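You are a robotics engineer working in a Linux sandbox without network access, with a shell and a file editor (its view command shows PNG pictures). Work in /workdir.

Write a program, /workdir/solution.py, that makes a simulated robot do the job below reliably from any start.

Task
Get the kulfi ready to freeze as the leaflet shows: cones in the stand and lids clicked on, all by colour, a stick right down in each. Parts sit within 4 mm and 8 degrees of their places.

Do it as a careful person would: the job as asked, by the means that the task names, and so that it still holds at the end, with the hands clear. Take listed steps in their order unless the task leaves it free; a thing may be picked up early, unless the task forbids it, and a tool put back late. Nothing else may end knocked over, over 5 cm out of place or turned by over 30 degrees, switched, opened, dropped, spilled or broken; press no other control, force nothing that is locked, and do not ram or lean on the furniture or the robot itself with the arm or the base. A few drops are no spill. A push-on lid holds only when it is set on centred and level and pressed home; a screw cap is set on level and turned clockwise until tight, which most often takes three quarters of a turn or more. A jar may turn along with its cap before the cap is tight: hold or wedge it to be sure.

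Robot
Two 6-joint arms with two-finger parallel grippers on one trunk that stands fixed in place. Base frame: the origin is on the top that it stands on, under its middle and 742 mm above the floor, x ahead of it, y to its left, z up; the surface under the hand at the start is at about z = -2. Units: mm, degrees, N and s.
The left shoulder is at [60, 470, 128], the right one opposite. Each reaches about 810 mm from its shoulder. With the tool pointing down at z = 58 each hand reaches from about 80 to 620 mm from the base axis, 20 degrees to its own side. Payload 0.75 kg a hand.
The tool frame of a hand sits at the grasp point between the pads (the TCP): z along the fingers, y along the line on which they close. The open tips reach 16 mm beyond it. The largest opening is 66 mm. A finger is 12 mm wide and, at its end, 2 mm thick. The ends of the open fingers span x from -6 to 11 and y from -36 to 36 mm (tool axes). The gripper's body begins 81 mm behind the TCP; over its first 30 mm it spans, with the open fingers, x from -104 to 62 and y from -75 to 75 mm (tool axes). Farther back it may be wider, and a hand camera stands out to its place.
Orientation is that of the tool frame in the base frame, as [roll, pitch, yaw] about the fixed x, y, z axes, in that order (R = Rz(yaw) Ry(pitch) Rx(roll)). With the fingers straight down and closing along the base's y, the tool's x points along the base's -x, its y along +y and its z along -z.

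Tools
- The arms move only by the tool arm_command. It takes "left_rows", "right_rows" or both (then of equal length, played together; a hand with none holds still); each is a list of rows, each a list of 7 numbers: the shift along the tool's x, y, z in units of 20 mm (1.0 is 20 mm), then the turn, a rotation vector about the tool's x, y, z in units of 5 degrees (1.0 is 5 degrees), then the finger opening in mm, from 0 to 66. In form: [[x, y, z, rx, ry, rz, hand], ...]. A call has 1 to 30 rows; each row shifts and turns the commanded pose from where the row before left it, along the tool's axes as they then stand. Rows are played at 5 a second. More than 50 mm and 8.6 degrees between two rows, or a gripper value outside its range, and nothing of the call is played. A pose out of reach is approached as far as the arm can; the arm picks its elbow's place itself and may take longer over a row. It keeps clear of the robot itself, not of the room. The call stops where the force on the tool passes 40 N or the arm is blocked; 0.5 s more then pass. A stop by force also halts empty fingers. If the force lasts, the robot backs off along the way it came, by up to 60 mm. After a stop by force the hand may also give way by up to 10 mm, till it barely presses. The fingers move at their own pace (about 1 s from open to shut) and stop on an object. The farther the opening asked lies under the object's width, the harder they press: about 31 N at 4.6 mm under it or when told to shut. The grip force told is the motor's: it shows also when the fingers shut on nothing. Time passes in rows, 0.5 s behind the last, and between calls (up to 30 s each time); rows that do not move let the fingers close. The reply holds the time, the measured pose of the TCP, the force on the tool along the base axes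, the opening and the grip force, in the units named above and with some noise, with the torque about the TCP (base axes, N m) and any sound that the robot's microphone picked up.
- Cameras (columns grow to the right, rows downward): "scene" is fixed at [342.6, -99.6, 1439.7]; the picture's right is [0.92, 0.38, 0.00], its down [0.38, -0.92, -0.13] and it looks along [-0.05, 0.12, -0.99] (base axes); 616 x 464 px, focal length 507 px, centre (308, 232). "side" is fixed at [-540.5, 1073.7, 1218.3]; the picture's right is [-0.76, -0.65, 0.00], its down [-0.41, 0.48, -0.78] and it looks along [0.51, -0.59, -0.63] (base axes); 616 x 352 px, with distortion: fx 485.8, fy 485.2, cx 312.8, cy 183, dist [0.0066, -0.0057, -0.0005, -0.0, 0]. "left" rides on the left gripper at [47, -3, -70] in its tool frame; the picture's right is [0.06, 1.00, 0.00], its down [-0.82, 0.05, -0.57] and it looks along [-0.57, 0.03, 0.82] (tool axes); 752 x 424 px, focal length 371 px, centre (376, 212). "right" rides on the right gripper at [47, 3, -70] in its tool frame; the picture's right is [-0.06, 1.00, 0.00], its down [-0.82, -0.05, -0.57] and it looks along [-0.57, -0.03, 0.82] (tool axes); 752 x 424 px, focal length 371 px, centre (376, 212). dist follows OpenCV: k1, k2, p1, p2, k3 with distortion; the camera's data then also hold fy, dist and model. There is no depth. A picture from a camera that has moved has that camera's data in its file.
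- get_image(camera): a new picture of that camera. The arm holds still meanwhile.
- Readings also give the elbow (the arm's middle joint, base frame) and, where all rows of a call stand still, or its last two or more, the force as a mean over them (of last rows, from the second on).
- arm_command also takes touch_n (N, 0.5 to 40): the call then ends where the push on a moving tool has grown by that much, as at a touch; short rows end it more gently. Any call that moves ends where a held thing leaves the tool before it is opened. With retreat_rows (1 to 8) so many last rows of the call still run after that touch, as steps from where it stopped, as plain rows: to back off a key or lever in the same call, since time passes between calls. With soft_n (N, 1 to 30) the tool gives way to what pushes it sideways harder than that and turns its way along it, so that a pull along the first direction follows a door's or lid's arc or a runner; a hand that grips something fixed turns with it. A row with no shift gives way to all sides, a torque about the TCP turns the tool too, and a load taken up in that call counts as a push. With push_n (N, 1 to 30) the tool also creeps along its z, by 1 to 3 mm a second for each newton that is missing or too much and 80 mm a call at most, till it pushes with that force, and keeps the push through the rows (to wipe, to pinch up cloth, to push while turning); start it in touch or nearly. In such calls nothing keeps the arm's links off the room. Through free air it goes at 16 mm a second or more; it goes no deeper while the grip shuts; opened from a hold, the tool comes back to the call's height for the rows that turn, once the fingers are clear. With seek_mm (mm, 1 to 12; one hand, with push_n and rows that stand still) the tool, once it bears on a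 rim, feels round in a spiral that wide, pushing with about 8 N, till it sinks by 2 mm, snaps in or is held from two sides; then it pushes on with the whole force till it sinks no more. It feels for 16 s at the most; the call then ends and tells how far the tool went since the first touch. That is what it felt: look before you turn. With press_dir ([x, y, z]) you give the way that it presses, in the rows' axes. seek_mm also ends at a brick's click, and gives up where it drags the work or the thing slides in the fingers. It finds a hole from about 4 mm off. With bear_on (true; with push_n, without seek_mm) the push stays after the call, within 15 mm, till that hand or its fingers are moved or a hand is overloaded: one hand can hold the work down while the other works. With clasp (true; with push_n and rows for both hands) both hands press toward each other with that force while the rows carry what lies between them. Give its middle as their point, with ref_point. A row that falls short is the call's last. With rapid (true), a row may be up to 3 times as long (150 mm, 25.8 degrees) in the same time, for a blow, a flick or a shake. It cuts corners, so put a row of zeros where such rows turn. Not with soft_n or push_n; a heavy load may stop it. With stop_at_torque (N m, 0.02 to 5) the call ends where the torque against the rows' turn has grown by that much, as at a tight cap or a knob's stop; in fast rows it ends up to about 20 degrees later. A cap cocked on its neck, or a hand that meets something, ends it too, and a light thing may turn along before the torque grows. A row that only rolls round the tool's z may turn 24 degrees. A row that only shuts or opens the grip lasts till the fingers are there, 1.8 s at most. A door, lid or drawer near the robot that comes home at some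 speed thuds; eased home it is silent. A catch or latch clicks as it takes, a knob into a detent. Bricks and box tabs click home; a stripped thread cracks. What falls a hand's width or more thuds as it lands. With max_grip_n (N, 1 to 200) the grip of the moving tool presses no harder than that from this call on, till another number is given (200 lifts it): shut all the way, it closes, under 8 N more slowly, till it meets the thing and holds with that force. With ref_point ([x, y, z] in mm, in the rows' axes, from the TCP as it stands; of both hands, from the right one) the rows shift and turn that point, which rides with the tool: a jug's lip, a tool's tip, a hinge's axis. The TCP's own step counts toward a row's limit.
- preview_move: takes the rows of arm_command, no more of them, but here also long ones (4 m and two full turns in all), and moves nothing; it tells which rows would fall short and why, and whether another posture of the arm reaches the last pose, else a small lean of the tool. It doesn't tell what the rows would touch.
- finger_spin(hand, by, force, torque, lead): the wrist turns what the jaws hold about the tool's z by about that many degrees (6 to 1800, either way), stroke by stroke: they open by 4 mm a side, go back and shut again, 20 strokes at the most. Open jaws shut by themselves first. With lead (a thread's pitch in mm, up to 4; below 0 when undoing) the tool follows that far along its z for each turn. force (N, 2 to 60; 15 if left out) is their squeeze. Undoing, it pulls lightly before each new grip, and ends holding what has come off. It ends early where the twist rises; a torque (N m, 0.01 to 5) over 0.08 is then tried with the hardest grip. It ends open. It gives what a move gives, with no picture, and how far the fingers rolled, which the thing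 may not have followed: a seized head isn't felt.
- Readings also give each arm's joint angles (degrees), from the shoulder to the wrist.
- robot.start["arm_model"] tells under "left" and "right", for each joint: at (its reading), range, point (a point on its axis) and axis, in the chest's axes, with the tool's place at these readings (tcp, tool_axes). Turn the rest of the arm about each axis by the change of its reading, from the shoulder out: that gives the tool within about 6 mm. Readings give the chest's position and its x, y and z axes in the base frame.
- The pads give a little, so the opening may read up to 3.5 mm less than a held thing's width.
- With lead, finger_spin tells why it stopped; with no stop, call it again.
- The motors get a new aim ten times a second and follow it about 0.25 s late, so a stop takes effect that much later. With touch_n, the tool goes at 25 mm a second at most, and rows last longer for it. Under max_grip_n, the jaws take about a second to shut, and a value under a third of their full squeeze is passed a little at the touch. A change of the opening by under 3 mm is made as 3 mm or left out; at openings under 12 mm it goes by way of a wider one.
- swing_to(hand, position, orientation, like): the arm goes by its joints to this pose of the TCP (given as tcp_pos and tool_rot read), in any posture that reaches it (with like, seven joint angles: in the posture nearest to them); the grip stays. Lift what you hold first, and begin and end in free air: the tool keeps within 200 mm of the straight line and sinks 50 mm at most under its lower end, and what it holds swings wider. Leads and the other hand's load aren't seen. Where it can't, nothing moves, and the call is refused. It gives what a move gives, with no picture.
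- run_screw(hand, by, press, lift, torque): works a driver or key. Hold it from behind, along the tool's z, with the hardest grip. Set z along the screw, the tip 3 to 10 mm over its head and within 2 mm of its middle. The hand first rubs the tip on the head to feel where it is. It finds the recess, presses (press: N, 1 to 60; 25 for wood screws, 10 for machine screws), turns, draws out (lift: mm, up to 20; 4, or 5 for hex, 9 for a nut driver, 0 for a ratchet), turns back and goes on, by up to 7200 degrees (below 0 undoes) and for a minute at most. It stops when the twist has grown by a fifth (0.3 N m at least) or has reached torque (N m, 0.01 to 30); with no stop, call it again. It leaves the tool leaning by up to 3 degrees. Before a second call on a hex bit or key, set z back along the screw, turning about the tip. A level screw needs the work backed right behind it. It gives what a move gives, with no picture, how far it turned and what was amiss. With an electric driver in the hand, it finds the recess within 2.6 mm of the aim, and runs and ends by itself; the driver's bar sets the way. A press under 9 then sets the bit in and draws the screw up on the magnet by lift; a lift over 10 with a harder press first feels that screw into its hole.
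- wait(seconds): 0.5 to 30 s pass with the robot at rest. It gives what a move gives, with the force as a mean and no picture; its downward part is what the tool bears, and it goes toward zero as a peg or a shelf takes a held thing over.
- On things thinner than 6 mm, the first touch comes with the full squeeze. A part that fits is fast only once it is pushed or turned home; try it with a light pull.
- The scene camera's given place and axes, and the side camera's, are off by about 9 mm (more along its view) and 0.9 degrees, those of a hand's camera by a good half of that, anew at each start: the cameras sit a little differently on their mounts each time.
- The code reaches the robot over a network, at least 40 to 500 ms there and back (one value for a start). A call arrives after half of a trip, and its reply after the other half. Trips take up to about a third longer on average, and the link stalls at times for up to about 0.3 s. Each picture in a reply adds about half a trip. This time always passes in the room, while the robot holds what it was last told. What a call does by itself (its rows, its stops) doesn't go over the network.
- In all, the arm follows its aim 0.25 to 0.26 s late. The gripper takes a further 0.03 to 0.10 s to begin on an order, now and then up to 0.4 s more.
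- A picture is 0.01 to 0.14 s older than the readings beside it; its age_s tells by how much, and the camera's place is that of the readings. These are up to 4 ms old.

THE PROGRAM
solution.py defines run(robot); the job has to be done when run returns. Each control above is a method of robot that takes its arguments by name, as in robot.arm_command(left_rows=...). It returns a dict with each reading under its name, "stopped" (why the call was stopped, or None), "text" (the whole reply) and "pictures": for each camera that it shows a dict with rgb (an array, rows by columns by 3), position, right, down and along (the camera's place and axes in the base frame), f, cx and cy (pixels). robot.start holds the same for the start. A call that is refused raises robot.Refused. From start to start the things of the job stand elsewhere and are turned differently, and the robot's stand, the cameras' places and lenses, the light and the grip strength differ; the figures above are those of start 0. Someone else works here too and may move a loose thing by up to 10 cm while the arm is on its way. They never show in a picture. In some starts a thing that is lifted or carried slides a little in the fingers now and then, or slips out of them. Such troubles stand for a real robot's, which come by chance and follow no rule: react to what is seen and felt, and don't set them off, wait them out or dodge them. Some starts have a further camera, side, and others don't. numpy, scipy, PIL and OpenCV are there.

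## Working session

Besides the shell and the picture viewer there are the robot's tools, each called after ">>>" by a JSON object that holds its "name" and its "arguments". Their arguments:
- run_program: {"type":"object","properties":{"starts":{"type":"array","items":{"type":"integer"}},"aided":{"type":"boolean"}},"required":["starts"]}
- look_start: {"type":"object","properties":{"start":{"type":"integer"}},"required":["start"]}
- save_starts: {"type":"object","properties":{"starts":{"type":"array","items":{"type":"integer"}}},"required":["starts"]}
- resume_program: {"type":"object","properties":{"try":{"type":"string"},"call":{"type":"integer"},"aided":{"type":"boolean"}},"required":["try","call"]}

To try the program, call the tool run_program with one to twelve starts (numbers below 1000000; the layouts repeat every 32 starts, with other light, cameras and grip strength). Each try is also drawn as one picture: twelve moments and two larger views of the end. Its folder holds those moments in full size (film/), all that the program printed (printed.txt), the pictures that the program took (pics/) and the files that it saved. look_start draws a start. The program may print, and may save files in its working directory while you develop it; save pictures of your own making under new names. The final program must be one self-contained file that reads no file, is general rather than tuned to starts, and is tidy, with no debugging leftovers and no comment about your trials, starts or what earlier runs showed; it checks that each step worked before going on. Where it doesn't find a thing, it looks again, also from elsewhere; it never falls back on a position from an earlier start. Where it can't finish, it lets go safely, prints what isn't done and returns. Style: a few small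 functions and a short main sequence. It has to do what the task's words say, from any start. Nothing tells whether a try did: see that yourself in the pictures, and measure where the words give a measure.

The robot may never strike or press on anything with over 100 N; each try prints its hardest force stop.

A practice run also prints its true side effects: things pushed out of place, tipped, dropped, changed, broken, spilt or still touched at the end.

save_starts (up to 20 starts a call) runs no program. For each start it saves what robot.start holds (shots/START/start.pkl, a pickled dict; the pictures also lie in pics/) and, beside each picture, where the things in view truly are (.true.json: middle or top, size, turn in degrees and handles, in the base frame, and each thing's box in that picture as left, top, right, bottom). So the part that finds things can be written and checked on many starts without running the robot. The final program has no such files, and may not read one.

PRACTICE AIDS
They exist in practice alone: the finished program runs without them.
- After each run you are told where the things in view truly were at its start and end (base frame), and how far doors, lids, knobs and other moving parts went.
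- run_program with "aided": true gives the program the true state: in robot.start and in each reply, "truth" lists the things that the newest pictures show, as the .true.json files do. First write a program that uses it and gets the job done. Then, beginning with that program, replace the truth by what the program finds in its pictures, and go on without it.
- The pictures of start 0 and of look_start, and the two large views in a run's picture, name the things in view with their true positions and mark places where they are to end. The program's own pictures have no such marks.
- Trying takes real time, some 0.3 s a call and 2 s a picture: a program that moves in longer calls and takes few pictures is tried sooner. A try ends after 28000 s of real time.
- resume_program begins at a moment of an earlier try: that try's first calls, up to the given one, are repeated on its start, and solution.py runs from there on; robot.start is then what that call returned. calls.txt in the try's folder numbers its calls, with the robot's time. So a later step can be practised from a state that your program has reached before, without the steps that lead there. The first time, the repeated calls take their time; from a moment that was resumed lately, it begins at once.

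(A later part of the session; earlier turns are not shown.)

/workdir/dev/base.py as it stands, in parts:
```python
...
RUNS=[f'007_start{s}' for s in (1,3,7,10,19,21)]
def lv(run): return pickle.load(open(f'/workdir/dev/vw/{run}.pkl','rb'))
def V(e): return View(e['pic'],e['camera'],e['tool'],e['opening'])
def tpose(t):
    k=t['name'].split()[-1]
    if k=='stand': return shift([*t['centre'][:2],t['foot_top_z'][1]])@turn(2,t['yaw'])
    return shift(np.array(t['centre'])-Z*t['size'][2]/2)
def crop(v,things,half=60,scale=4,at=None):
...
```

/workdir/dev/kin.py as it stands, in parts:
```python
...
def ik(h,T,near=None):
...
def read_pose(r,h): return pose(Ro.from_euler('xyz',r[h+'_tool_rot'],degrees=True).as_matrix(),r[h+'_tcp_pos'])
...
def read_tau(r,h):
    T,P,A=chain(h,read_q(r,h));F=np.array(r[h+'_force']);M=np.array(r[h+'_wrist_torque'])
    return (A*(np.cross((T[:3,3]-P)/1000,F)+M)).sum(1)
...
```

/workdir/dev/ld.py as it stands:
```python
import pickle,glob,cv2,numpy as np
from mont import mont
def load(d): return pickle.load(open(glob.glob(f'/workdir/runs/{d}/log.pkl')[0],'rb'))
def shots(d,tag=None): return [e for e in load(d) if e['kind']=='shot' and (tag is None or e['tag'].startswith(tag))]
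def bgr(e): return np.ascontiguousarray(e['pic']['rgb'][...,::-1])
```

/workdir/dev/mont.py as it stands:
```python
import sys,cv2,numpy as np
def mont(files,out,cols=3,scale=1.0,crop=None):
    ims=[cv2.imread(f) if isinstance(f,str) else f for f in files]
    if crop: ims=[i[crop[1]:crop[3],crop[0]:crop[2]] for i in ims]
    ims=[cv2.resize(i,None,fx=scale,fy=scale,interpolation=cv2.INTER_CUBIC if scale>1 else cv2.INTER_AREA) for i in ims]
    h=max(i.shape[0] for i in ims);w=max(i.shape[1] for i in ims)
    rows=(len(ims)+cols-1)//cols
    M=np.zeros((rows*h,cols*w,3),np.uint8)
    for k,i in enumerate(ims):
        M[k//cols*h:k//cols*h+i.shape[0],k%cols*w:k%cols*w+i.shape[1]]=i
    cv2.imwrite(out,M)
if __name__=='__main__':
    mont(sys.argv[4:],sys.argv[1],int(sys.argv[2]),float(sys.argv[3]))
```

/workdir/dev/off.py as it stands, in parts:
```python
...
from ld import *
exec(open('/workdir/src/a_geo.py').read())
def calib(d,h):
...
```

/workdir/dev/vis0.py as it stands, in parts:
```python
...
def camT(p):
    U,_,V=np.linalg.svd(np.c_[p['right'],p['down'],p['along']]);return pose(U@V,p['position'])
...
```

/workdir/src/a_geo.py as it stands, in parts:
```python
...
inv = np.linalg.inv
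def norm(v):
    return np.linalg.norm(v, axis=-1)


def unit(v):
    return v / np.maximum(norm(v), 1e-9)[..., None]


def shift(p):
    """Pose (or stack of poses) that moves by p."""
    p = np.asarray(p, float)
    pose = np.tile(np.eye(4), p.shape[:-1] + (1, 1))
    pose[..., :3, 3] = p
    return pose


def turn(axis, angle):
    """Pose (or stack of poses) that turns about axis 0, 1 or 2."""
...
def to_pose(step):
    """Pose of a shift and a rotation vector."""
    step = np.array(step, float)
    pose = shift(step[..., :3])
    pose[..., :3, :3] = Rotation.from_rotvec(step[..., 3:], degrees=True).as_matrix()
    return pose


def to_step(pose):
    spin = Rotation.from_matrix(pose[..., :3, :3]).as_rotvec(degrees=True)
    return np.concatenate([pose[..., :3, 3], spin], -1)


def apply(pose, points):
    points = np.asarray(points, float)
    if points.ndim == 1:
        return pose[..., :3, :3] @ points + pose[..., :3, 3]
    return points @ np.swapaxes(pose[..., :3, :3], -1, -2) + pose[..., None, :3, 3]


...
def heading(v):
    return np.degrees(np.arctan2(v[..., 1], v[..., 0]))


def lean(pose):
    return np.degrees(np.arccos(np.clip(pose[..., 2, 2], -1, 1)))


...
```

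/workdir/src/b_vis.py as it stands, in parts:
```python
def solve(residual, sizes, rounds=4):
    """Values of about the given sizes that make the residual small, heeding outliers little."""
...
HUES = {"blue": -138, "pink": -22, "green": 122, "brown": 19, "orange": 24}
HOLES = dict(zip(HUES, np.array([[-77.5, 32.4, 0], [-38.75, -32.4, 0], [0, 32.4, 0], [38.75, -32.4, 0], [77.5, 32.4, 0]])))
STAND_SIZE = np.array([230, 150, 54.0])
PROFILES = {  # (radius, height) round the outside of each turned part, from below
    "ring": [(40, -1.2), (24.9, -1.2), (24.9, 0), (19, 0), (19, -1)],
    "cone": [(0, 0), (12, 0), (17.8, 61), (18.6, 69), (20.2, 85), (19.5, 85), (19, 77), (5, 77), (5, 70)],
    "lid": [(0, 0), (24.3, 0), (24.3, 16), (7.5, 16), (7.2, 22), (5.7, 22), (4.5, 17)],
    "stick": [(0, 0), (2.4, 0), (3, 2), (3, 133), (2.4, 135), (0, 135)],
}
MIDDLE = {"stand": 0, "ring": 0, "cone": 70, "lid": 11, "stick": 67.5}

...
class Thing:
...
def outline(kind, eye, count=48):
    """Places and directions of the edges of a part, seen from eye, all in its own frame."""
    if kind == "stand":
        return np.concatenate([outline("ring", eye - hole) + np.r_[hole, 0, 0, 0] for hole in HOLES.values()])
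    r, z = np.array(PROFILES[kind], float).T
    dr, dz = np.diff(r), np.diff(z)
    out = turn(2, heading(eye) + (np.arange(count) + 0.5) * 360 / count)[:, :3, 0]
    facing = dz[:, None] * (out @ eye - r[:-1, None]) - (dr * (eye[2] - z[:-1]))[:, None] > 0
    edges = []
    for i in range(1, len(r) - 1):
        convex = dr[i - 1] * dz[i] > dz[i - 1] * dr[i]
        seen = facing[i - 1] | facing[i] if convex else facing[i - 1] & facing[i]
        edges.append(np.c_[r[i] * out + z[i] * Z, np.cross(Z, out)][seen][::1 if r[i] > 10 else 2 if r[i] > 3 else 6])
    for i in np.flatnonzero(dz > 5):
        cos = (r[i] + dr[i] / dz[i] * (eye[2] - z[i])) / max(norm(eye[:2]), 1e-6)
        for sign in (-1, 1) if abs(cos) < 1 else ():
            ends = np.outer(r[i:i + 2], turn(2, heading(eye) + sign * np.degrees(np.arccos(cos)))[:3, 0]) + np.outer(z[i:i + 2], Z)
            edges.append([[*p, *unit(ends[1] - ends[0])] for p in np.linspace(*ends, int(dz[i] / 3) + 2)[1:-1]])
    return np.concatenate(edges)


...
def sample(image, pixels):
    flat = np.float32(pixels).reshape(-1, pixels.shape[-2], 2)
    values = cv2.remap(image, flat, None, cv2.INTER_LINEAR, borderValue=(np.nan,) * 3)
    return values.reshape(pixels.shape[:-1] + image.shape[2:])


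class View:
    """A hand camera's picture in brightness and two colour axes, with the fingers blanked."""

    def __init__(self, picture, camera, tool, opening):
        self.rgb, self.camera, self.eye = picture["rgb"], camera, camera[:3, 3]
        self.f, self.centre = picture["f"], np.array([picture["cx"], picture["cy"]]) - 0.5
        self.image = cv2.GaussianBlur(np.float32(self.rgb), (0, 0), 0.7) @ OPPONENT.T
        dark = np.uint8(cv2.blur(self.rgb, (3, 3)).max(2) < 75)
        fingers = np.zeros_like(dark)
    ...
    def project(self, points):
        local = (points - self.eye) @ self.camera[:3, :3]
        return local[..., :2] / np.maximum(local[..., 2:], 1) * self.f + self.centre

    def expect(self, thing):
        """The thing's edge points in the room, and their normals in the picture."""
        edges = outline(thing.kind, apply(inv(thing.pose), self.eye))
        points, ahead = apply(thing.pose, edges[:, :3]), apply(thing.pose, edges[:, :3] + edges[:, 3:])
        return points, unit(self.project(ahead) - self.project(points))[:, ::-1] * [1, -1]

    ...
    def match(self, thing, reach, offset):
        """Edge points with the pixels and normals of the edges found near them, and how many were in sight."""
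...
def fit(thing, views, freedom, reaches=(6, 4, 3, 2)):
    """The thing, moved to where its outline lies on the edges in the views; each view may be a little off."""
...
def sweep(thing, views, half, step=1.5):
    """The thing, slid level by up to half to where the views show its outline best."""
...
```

View /tmp/m.png

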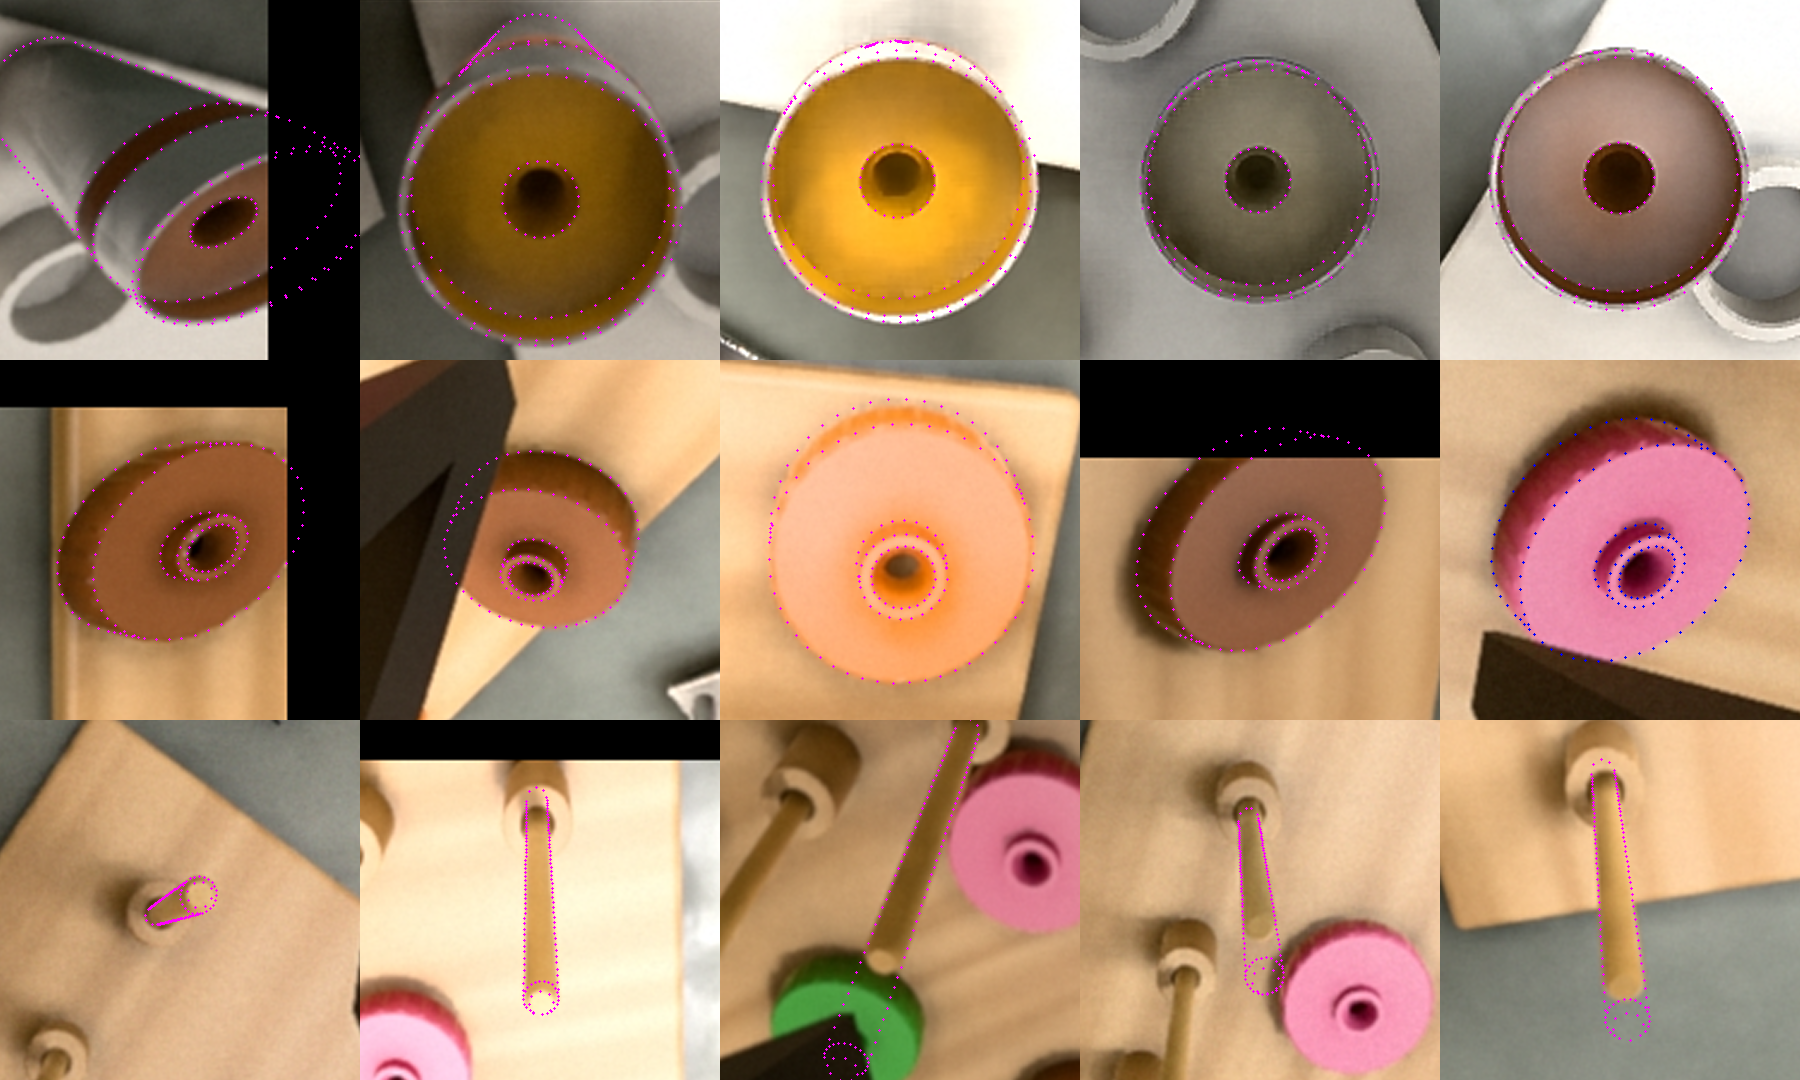

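```bash
cd /workdir; python - <<'E'
import re
s=open('src/b_vis.py').read()
s=re.sub(r'"cone": \[.*\n.*\n.*\n','''"cone": [(0, 0), (12.2, 0), (18.4, 60.7), (19.4, 69.7), (20.1, 85), (19.2, 85), (19, 77), (5.6, 77), (5, 70)],
    "lid": [(0, 0), (23.8, 0), (23.4, 15.8), (7.7, 15.8), (7.5, 22), (5.5, 22), (4, 17)],
    "stick": [(0, 0), (2.1, 0), (3, 2), (3, 133), (2.1, 135), (0, 135)],
    "sleeve": [(20, 0), (8, 0), (8, 32), (4, 32), (4, 31)],
''',s,count=1)
s=s.replace('"stick": 67.5}','"stick": 67.5, "sleeve": 32}\nPAINTED = {"ring": 2, "cone": 2, "lid": 2, "stick": 2, "sleeve": 2}')
s=s.replace('''    def expect(self''','''    def spots(self, colour, z):
        """Where the pixels of a colour lie, if at height z."""
        pixels = np.argwhere(has_hue(self.image[::2, ::2], colour))[:, ::-1] * 2
        rays = (pixels - self.centre) / self.f @ self.camera[:3, :2].T + self.camera[:3, 2]
        return self.eye + rays * (z - self.eye[2]) / np.minimum(rays[:, 2:], -1e-3)

    def expect(self''')
s=s.replace('''class View:''','''def has_hue(values, colour):
    chroma = values[..., 1:]
    return (norm(chroma) > 18) & (np.abs(heading(chroma) - HUES.get(colour, 35)) < 20)


class View:''')
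s+='''

def paint(thing, views):
    """The colour that the views show on the thing's coloured face."""
    (r0, z0), (r1, z1) = PROFILES[thing.kind][2:4]
    out = turn(2, np.arange(0, 360, 8))[:, :3, 0]
    points = apply(thing.pose, out * (r0 + r1) / 2 + Z * (z0 + z1) / 2)
    normals = unit(out * (z1 - z0) - Z * (r1 - r0)) @ thing.pose[:3, :3].T
    values = np.concatenate([sample(view.image, view.project(points))[(unit(view.eye - points) * normals).sum(1) > 0.15]
                             for view in views])
    values = values[np.isfinite(values[:, 0])]
    return np.median(values, 0) if len(values) else np.zeros(3)


def search(kind, colour, views, rests, centre, radius):
    """Things of this kind and hue near the centre that lie in about one of the rests, the clearest first."""
    rough = []
    for rest in rests:
        middle = apply(rest, MIDDLE[kind] * Z)
        spots = np.concatenate([view.spots(colour, middle[2]) for view in views])[:, :2]
        spots = spots[norm(spots - centre[:2]) < radius + 25]
        tiles, counts = np.unique(np.round(np.r_[spots - 7, spots + 7] / 40), axis=0, return_counts=True)
        rough += [sweep(Thing(kind, colour, shift(np.r_[40 * tile - middle[:2], 0]) @ rest), views, 21) for tile in tiles[counts > 10]]
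    rough = [thing for thing in sorted(rough, key=lambda thing: -thing.support)[:15] if has_hue(paint(thing, views), colour)]
    fine = [fit(thing, views, [5, 5, 5, 4, 4, 4]) for thing in rough[:6] if thing.support > 0.1]
    return sorted(fine, key=lambda thing: -thing.support)


def find_stand(view, near, radius):
    """The stand, from at least two of its rings whose hues can't be mistaken."""
    rings = [ring for colour in ("blue", "pink", "green")
             for ring in search("ring", colour, [view], [shift(near[2] * Z)], near, radius + 90)[:1] if ring.support > 0.45]
    stands = []
    for a, b in combinations(rings, 2):
        seen, known = b.pose[:3, 3] - a.pose[:3, 3], HOLES[b.colour] - HOLES[a.colour]
        pose = a.pose[:3, 3], heading(seen) - heading(known)
        pose = shift(pose[0]) @ turn(2, pose[1]) @ shift(-HOLES[a.colour])
        pixels = view.project(np.array([ring.pose[:3, 3] for ring in rings]))
        holes = [HOLES[ring.colour] for ring in rings]
        x = solve(lambda x: (view.project(apply(pose @ to_pose(x), holes)) - pixels).ravel(), np.r_[15, 15, 15, 4, 4, 4])
        stands.append(fit(Thing("stand", None, pose @ to_pose(x)), [view], [15, 15, 15, 4, 4, 4], (6, 5, 4, 3, 2)))
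    return max((stand for stand in stands if stand.support > 0.5), key=lambda stand: stand.support, default=None)
'''
open('src/b_vis.py','w').write(s)
s=open('src/a_geo.py').read().replace('replace\n','replace\nfrom itertools import combinations\n',1);open('src/a_geo.py','w').write(s)
E
cat > dev/t4.py <<'E'
from base import *
import kin,pnp0
R={};bad=[]
for run in RUNS:
    A=lv(run);st=[t for t in A[0]['truth'] if t['name']=='kulfi stand'][0];S=tpose(st)
    for h in('left','right'):
        L=[];t0=time.time()
        for e in A:
            if e['tag']!='stand' or e['h']!=h: continue
            v=View(e['pic'],pnp0.camT(e['pic']),kin.read_pose(e['r'],h),e['opening'])
            s=find_stand(v,S[:3,3],70)
            if s is None: L.append('--');bad.append(v.rgb[...,::-1]);continue
            d=to_step(inv(S)@e['camera']@inv(v.camera)@s.pose)
            L.append(f'{s.support:.2f}/{norm(d[:3]):.1f}/{norm(d[3:]):.1f}')
            R.setdefault((run,h),[]).append((e,inv(v.camera)@s.pose,s.support))
        print(run,h,round(time.time()-t0),*L)
pickle.dump(R,open('/workdir/dev/st.pkl','wb'))
if bad: mont(bad[:12],'/tmp/m.png',3,.6)
E
python dev/t4.py
```

```text
007_start1 left 3 0.76/1.4/0.9 0.68/0.3/0.4 0.72/0.5/0.5 0.78/1.6/1.1 0.79/1.1/0.4 0.72/1.1/0.4 0.74/0.8/0.4 0.85/1.4/0.7 0.77/0.9/0.5 0.78/1.5/0.8 0.80/0.9/0.3 0.87/1.5/0.6
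007_start1 right 2 0.85/1.6/0.4 0.80/1.8/0.7 0.77/2.1/0.7 0.62/1.1/1.0 0.58/0.9/0.1 0.79/2.3/0.5 0.76/0.9/0.4 0.75/1.8/0.3 0.72/0.9/0.4 0.81/1.6/0.1 0.83/1.0/0.2 0.71/1.4/0.2
007_start3 left 3 0.86/1.4/1.3 0.79/1.8/0.6 0.85/1.9/1.2 0.72/0.8/0.1 0.69/0.9/0.7 0.79/1.3/0.4 0.80/1.7/0.8 0.64/1.8/0.4 0.79/1.8/0.9 0.73/1.4/1.0 0.86/1.6/0.7 0.83/1.9/1.2
007_start3 right 3 0.78/1.1/0.5 0.79/1.6/0.8 0.71/1.6/1.1 0.71/1.1/0.4 0.75/1.3/0.4 0.75/1.1/0.4 0.77/1.6/0.2 0.79/1.9/2.2 0.74/1.6/1.0 0.75/1.4/1.3 0.78/1.8/1.1 0.76/2.1/0.7
007_start7 left 3 0.81/1.6/0.8 0.74/1.9/1.6 0.79/1.1/0.1 0.67/1.8/1.0 0.72/1.4/0.6 0.79/1.0/0.2 0.76/1.2/0.5 0.85/1.7/0.9 0.79/1.8/1.5 0.80/1.5/0.9 0.77/1.4/0.7 0.85/1.7/0.6
007_start7 right 3 0.87/1.7/1.1 0.72/0.5/0.2 0.77/2.2/1.6 0.69/0.8/0.1 0.76/0.5/0.2 0.70/0.7/0.6 0.70/1.1/0.4 0.70/1.2/0.4 0.73/0.6/0.6 0.72/0.6/0.3 0.70/1.5/0.8 0.65/1.5/0.7
007_start10 left 3 0.87/1.4/0.3 0.67/1.1/0.4 0.80/1.1/0.8 0.80/1.7/1.1 0.71/1.0/0.5 0.79/1.7/0.7 0.75/0.9/0.7 0.85/1.4/0.4 0.95/1.8/1.0 0.79/1.7/1.0 0.84/1.5/0.3 0.81/2.2/1.2
007_start10 right 3 0.81/1.7/0.1 0.79/1.7/0.7 0.70/0.7/0.0 0.74/1.4/0.5 0.84/1.4/0.8 0.68/1.3/0.2 0.74/0.6/0.2 0.85/0.9/0.6 0.82/0.8/0.3 0.73/1.5/0.3 0.78/1.5/0.6 0.84/1.4/0.1
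007_start19 left 3 0.89/1.7/0.3 0.74/2.2/2.4 0.75/2.1/1.6 0.73/1.0/0.0 0.74/0.8/0.2 0.68/1.0/0.2 0.79/0.8/0.2 0.69/0.9/0.1 0.73/1.1/0.4 0.72/1.9/1.2 0.86/2.0/1.5 0.75/2.1/0.5
007_start19 right 3 0.68/1.6/0.9 0.74/1.2/1.6 0.76/1.3/1.0 0.53/5.0/6.2 0.88/1.3/0.6 0.66/0.9/0.1 0.63/0.6/1.9 0.71/0.7/0.6 0.56/0.7/1.9 0.82/1.0/0.7 0.87/1.5/1.0 0.81/2.2/1.4
007_start21 left 3 0.84/2.0/0.9 0.70/1.0/0.8 0.86/1.6/0.6 0.82/1.0/0.1 0.75/1.1/0.2 0.84/0.6/0.2 0.78/1.5/0.4 0.75/0.8/0.2 0.90/2.1/0.4 0.89/1.9/0.4 0.78/1.4/0.7 0.67/1.5/1.4
007_start21 right 3 0.85/0.7/0.3 0.86/1.4/0.5 0.81/1.4/0.6 0.87/0.9/0.6 0.68/1.0/0.8 0.71/1.1/0.5 0.76/1.1/0.5 0.85/0.9/0.8 0.85/0.8/0.7 0.89/1.0/0.4 0.81/1.1/0.1 0.72/1.1/0.2
```

```bash
cd /workdir; cat > dev/t5.py <<'E'
from base import *
R=pickle.load(open('/workdir/dev/st.pkl','rb'));out=[]
for k,(key,L) in enumerate(R.items()):
    e,P,s=min(L,key=lambda l:l[1][2,3]-k%2*l[1][1,3]);v=V(e);t=Thing('stand',None,v.camera@P)
    c=sorted(HOLES,key=lambda c:abs(v.project(apply(t.pose,HOLES[c]))[1]-90))[0]
    out.append(crop(v,[t],45,4,at=apply(t.pose,HOLES[c])))
mont(out[:8],'/tmp/m.png',4)
E
python dev/t5.py
```

```text
(no output)
```

View /tmp/m.png

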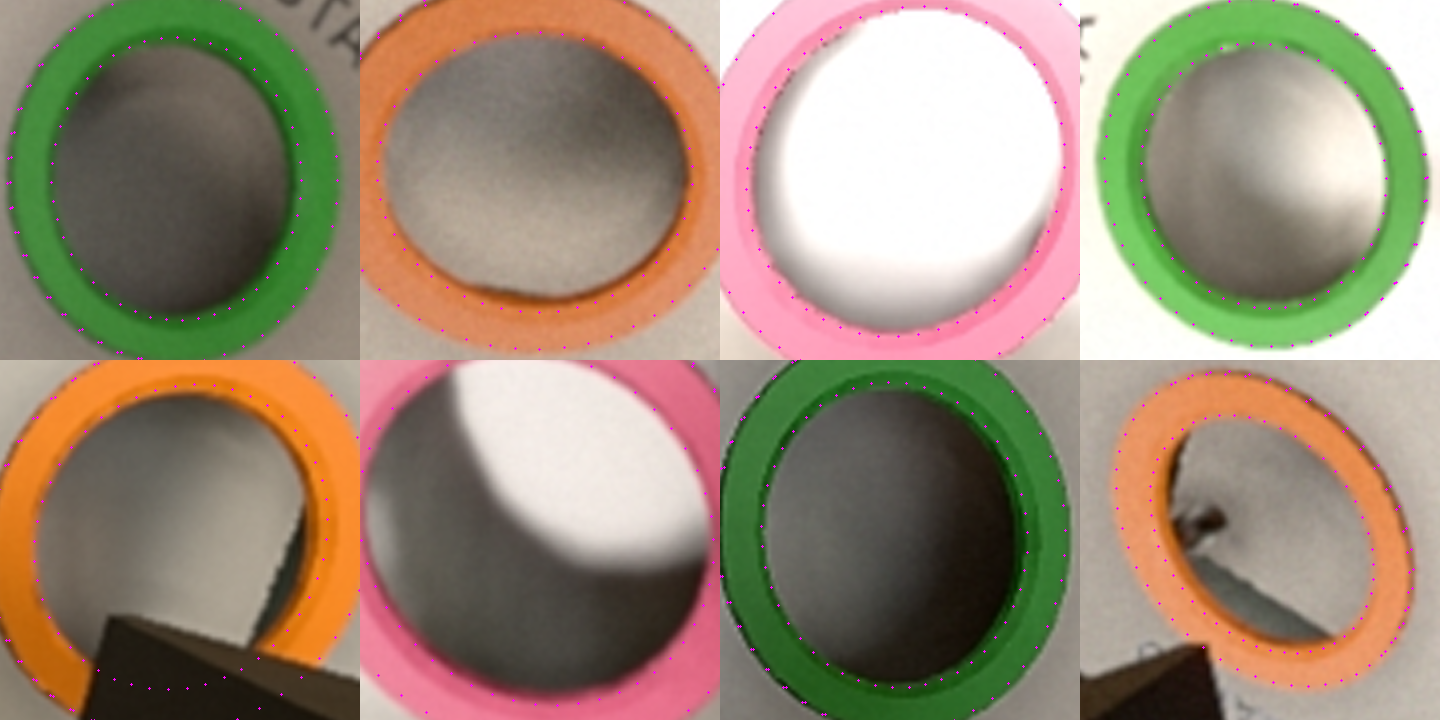

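```bash
cd /workdir; python - <<'E'
import re
s=open('src/b_vis.py').read()
a=s.index('PROFILES = {');b=s.index('MIDDLE =')
s=s[:a]+'''PROFILES = {  # round the outside of each turned part, from below: radius, height, whether a line shows there
    "ring": [(40, -1.2, 0), (24.9, -1.2, 1), (24.9, 0, 0), (19, 0, 0), (18, -4, 0), (20, -4, 0)],
    "cone": [(0, 0, 0), (12.2, 0, 1), (18.4, 60.7, 1), (19.4, 69.7, 1), (20.1, 85, 0), (19.2, 85, 1), (19, 77, 0),
             (5.6, 77, 1), (5, 72, 0)],
    "lid": [(0, 0, 0), (23.8, 0, 1), (23.4, 15.8, 1), (7.7, 15.8, 1), (7.5, 22, 1), (5.5, 22, 1), (4, 17, 0)],
    "stick": [(0, 0, 0), (2.1, 0, 0), (3, 2, 0), (3, 133, 0), (2.1, 135, 0), (0, 135, 0)],
    "sleeve": [(20, 0, 0), (8, 0, 1), (8, 32, 1), (4, 32, 1), (4, 31, 0)],
}
'''+s[b:]
s=re.sub(r'PAINTED = .*\n','',s)
s=s.replace('r, z = np.array(PROFILES[kind], float).T','r, z, line = np.array(PROFILES[kind], float).T')
s=s.replace("seen = facing[i - 1] | facing[i] if convex else facing[i - 1] & facing[i]","seen = (facing[i - 1] != facing[i]) & convex | facing[i - 1] & facing[i] & bool(line[i])")
s=s.replace("[::1 if r[i] > 10 else 2 if r[i] > 3 else 6]","[::1 if r[i] > 10 else 2]")
open('src/b_vis.py','w').write(s)
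E
cat > dev/prof.py <<'E'
from base import *
def refine(kind,obs,reach=2,holes=None):
    """obs: list of (thing, view)"""
    PF=np.array(PROFILES[kind],float);P0=PF[:,:2];rows=[];res=[]
    for t,v in obs:
        pts,px,n,_=v.match(t,reach,0);loc=apply(inv(t.pose),pts);r=norm(loc[:,:2])
        e=((px-v.project(pts))*n).sum(1)
        jr=((v.project(apply(t.pose,loc+unit(loc*[1,1,0])*.1))-v.project(pts))*n).sum(1)*10;jz=((v.project(apply(t.pose,loc+.1*Z))-v.project(pts))*n).sum(1)*10
        for k in range(len(e)):
            dd=norm(P0-[r[k],loc[k,2]]);row=np.zeros_like(P0)
            if dd.min()<1e-3: row[dd.argmin()]=jr[k],jz[k]
            else:
                i=np.argmin(dd[:-1]+dd[1:]-norm(np.diff(P0,axis=0)));w=dd[i+1]/(dd[i]+dd[i+1]);row[i,0]=w*jr[k];row[i+1,0]=(1-w)*jr[k]
            rows.append(row.ravel());res.append(e[k])
    J=np.array(rows);e=np.array(res)
    zs=[z for z in np.unique(P0[:,1]) if 0!=z<P0[:,1].max()]
    B=np.array([np.c_[np.eye(len(P0))[i],0*P0[:,0]].ravel() for i in range(len(P0))]+[np.c_[0*P0[:,0],P0[:,1]==z].ravel() for z in zs]).T
    J=J@B;x=np.zeros(J.shape[1])
    for _ in range(6):
        w=1/(1+((e-J@x)/.7)**2);x=np.linalg.solve(J.T*w@J+np.eye(len(x))*3,J.T*w@e)
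    PF[:,:2]+=(B@x).reshape(-1,2);PROFILES[kind]=PF
    return np.median(np.abs(e))
E
cat > dev/t5.py <<'E'
from prof import *
R=pickle.load(open('/workdir/dev/st.pkl','rb'))
D=[]
for L in R.values():
    for e,P,s in L[::3]:
        v=V(e);D.append([Thing('stand',None,v.camera@P),v])
del R
for it in range(7):
    for d in D: d[0]=fit(d[0],[d[1]],[15,15,15,4,4,4],(3,2))
    m=refine('ring',[(Thing('ring',c,t.pose@shift(h)),v) for t,v in D for c,h in HOLES.items()])
    print(round(m,3),PROFILES['ring'][:,:2].round(2).tolist(),np.percentile([lean(t.pose) for t,v in D],[50,90,100]),np.percentile([t.support for t,v in D],[0,50]))
for c,h in HOLES.items():
    print(c,np.median([to_step(inv(t.pose)@fit(Thing('ring',c,t.pose@shift(h)),[v],[2,2,0,0,0,0],(2,)).pose)[:3] for t,v in D],0))
E
python dev/t5.py
```

```text
0.467 [[40.0, -1.43], [25.1, -1.43], [24.95, 0.0], [19.31, 0.0], [18.52, -3.57], [20.0, -3.57]] [0.3  0.5  5.36] [0.47 0.82]
0.243 [[40.0, -1.59], [25.16, -1.59], [25.01, 0.0], [19.34, 0.0], [18.59, -3.55], [20.0, -3.55]] [0.22 0.45 5.12] [0.62 0.96]
0.223 [[40.0, -1.63], [25.17, -1.63], [25.03, 0.0], [19.33, 0.0], [18.61, -3.56], [20.0, -3.56]] [0.26 0.56 5.17] [0.62 0.96]
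0.219 [[40.0, -1.63], [25.17, -1.63], [25.05, 0.0], [19.32, 0.0], [18.62, -3.57], [20.0, -3.57]] [0.27 0.58 5.18] [0.62 0.96]
0.22 [[40.0, -1.63], [25.16, -1.63], [25.06, 0.0], [19.31, 0.0], [18.63, -3.56], [20.0, -3.56]] [0.27 0.57 5.22] [0.62 0.96]
0.221 [[40.0, -1.62], [25.16, -1.62], [25.06, 0.0], [19.3, 0.0], [18.63, -3.55], [20.0, -3.55]] [0.28 0.57 5.24] [0.62 0.96]
0.219 [[40.0, -1.61], [25.16, -1.61], [25.07, 0.0], [19.29, 0.0], [18.63, -3.54], [20.0, -3.54]] [0.28 0.55 5.31] [0.62 0.96]
blue [-77.56  32.39   0.  ]
pink [-38.75 -32.35   0.  ]
green [-0.01 32.36 -0.  ]
brown [ 38.74 -32.35  -0.  ]
orange [77.56 32.36 -0.  ]
```

```bash
cd /workdir; sed -i 's/"ring": \[.*/"ring": [(40, -1.5, 0), (25.1, -1.5, 1), (25, 0, 0), (19.3, 0, 0), (18.6, -3.5, 0), (20, -3.5, 0)],/; s/stand.support > 0.5/stand.support > 0.75/' src/b_vis.py; ls runs/007_start1/pics | head -5; du -sh runs; df -h . | tail -1; python - <<'E'
import sys;sys.path.insert(0,'dev')
from ld import *
import kin
from kin import *
# stiffness from torque readings
for d in ['007_start1','007_start3','007_start7','007_start10','007_start19','007_start21']:
  for h in ('left','right'):
    L=[e for e in load(d) if e['kind']=='move' and e['h']==h]
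    E=np.array([e['qc']-ik(h,read_pose(e['r'],h)) for e in L]);T=np.array([read_tau(e['r'],h) for e in L])
    print(d[4:],h[0],'tau10/90',np.percentile(T,15,0)[:5],np.percentile(T,85,0)[:5],'e',np.percentile(E,15,0)[1:3],np.percentile(E,85,0)[1:3])
E
python dev/mont.py /tmp/m.png 2 1.3 runs/007_start1/film/0[3-6]*
```

```text
000_left.json
000_left.png
000_right.json
000_right.png
000_scene.json
686M	runs
/dev/vda        252G  3.2G   79G   4% /
start1 l tau10/90 [-0.52 -0.47 -2.85 -0.17 -1.84] [0.38 0.75 2.82 0.24 1.87] e [-1.47 -0.97] [ 0.63 -0.07]
start1 r tau10/90 [-0.48 -0.26 -3.15 -0.16 -1.93] [0.67 1.62 3.97 0.15 3.46] e [-6.99  1.7 ] [0.01 9.55]
start3 l tau10/90 [-0.21 -1.3  -3.14 -0.25 -2.23] [1.1  1.38 3.82 0.19 2.57] e [-1.75 -0.34] [0.29 0.66]
start3 r tau10/90 [-0.41 -0.26 -3.25 -0.29 -1.93] [0.53 1.17 3.62 0.23 2.15] e [-1.84 -1.25] [ 0.34 -0.32]
start7 l tau10/90 [-0.45 -0.69 -2.83 -0.18 -2.42] [0.51 0.56 2.37 0.18 1.07] e [-1.6  -0.96] [24.3   0.21]
start7 r tau10/90 [-0.33 -0.92 -2.19 -0.31 -1.23] [0.71 0.78 2.99 0.18 2.06] e [-1.48 -1.64] [0.64 1.74]
start10 l tau10/90 [-0.18 -0.69 -3.37 -0.22 -2.4 ] [0.64 1.03 2.93 0.24 1.89] e [-1.5  -5.77] [22.64 -0.2 ]
start10 r tau10/90 [-0.4  -0.35 -3.19 -0.25 -1.97] [0.65 1.26 3.46 0.14 2.2 ] e [-1.85 -1.13] [ 0.44 -0.07]
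start19 l tau10/90 [-1.1  -1.25 -2.8  -0.19 -1.71] [0.5  1.87 3.73 0.16 2.95] e [-1.38 -1.31] [0.64 0.07]
start19 r tau10/90 [-0.49 -0.19 -2.8  -0.39 -1.58] [0.54 1.32 3.93 0.14 2.36] e [-1.39 -2.  ] [ 0.69 -0.15]
start21 l tau10/90 [-0.32 -0.8  -2.87 -0.24 -1.57] [0.25 1.22 3.67 0.28 2.47] e [-1.6  -0.78] [0.48 0.17]
start21 r tau10/90 [-0.65 -0.11 -2.78 -0.24 -1.79] [0.34 0.59 2.91 0.18 1.88] e [-1.71 -1.87] [ 0.75 -0.53]
```

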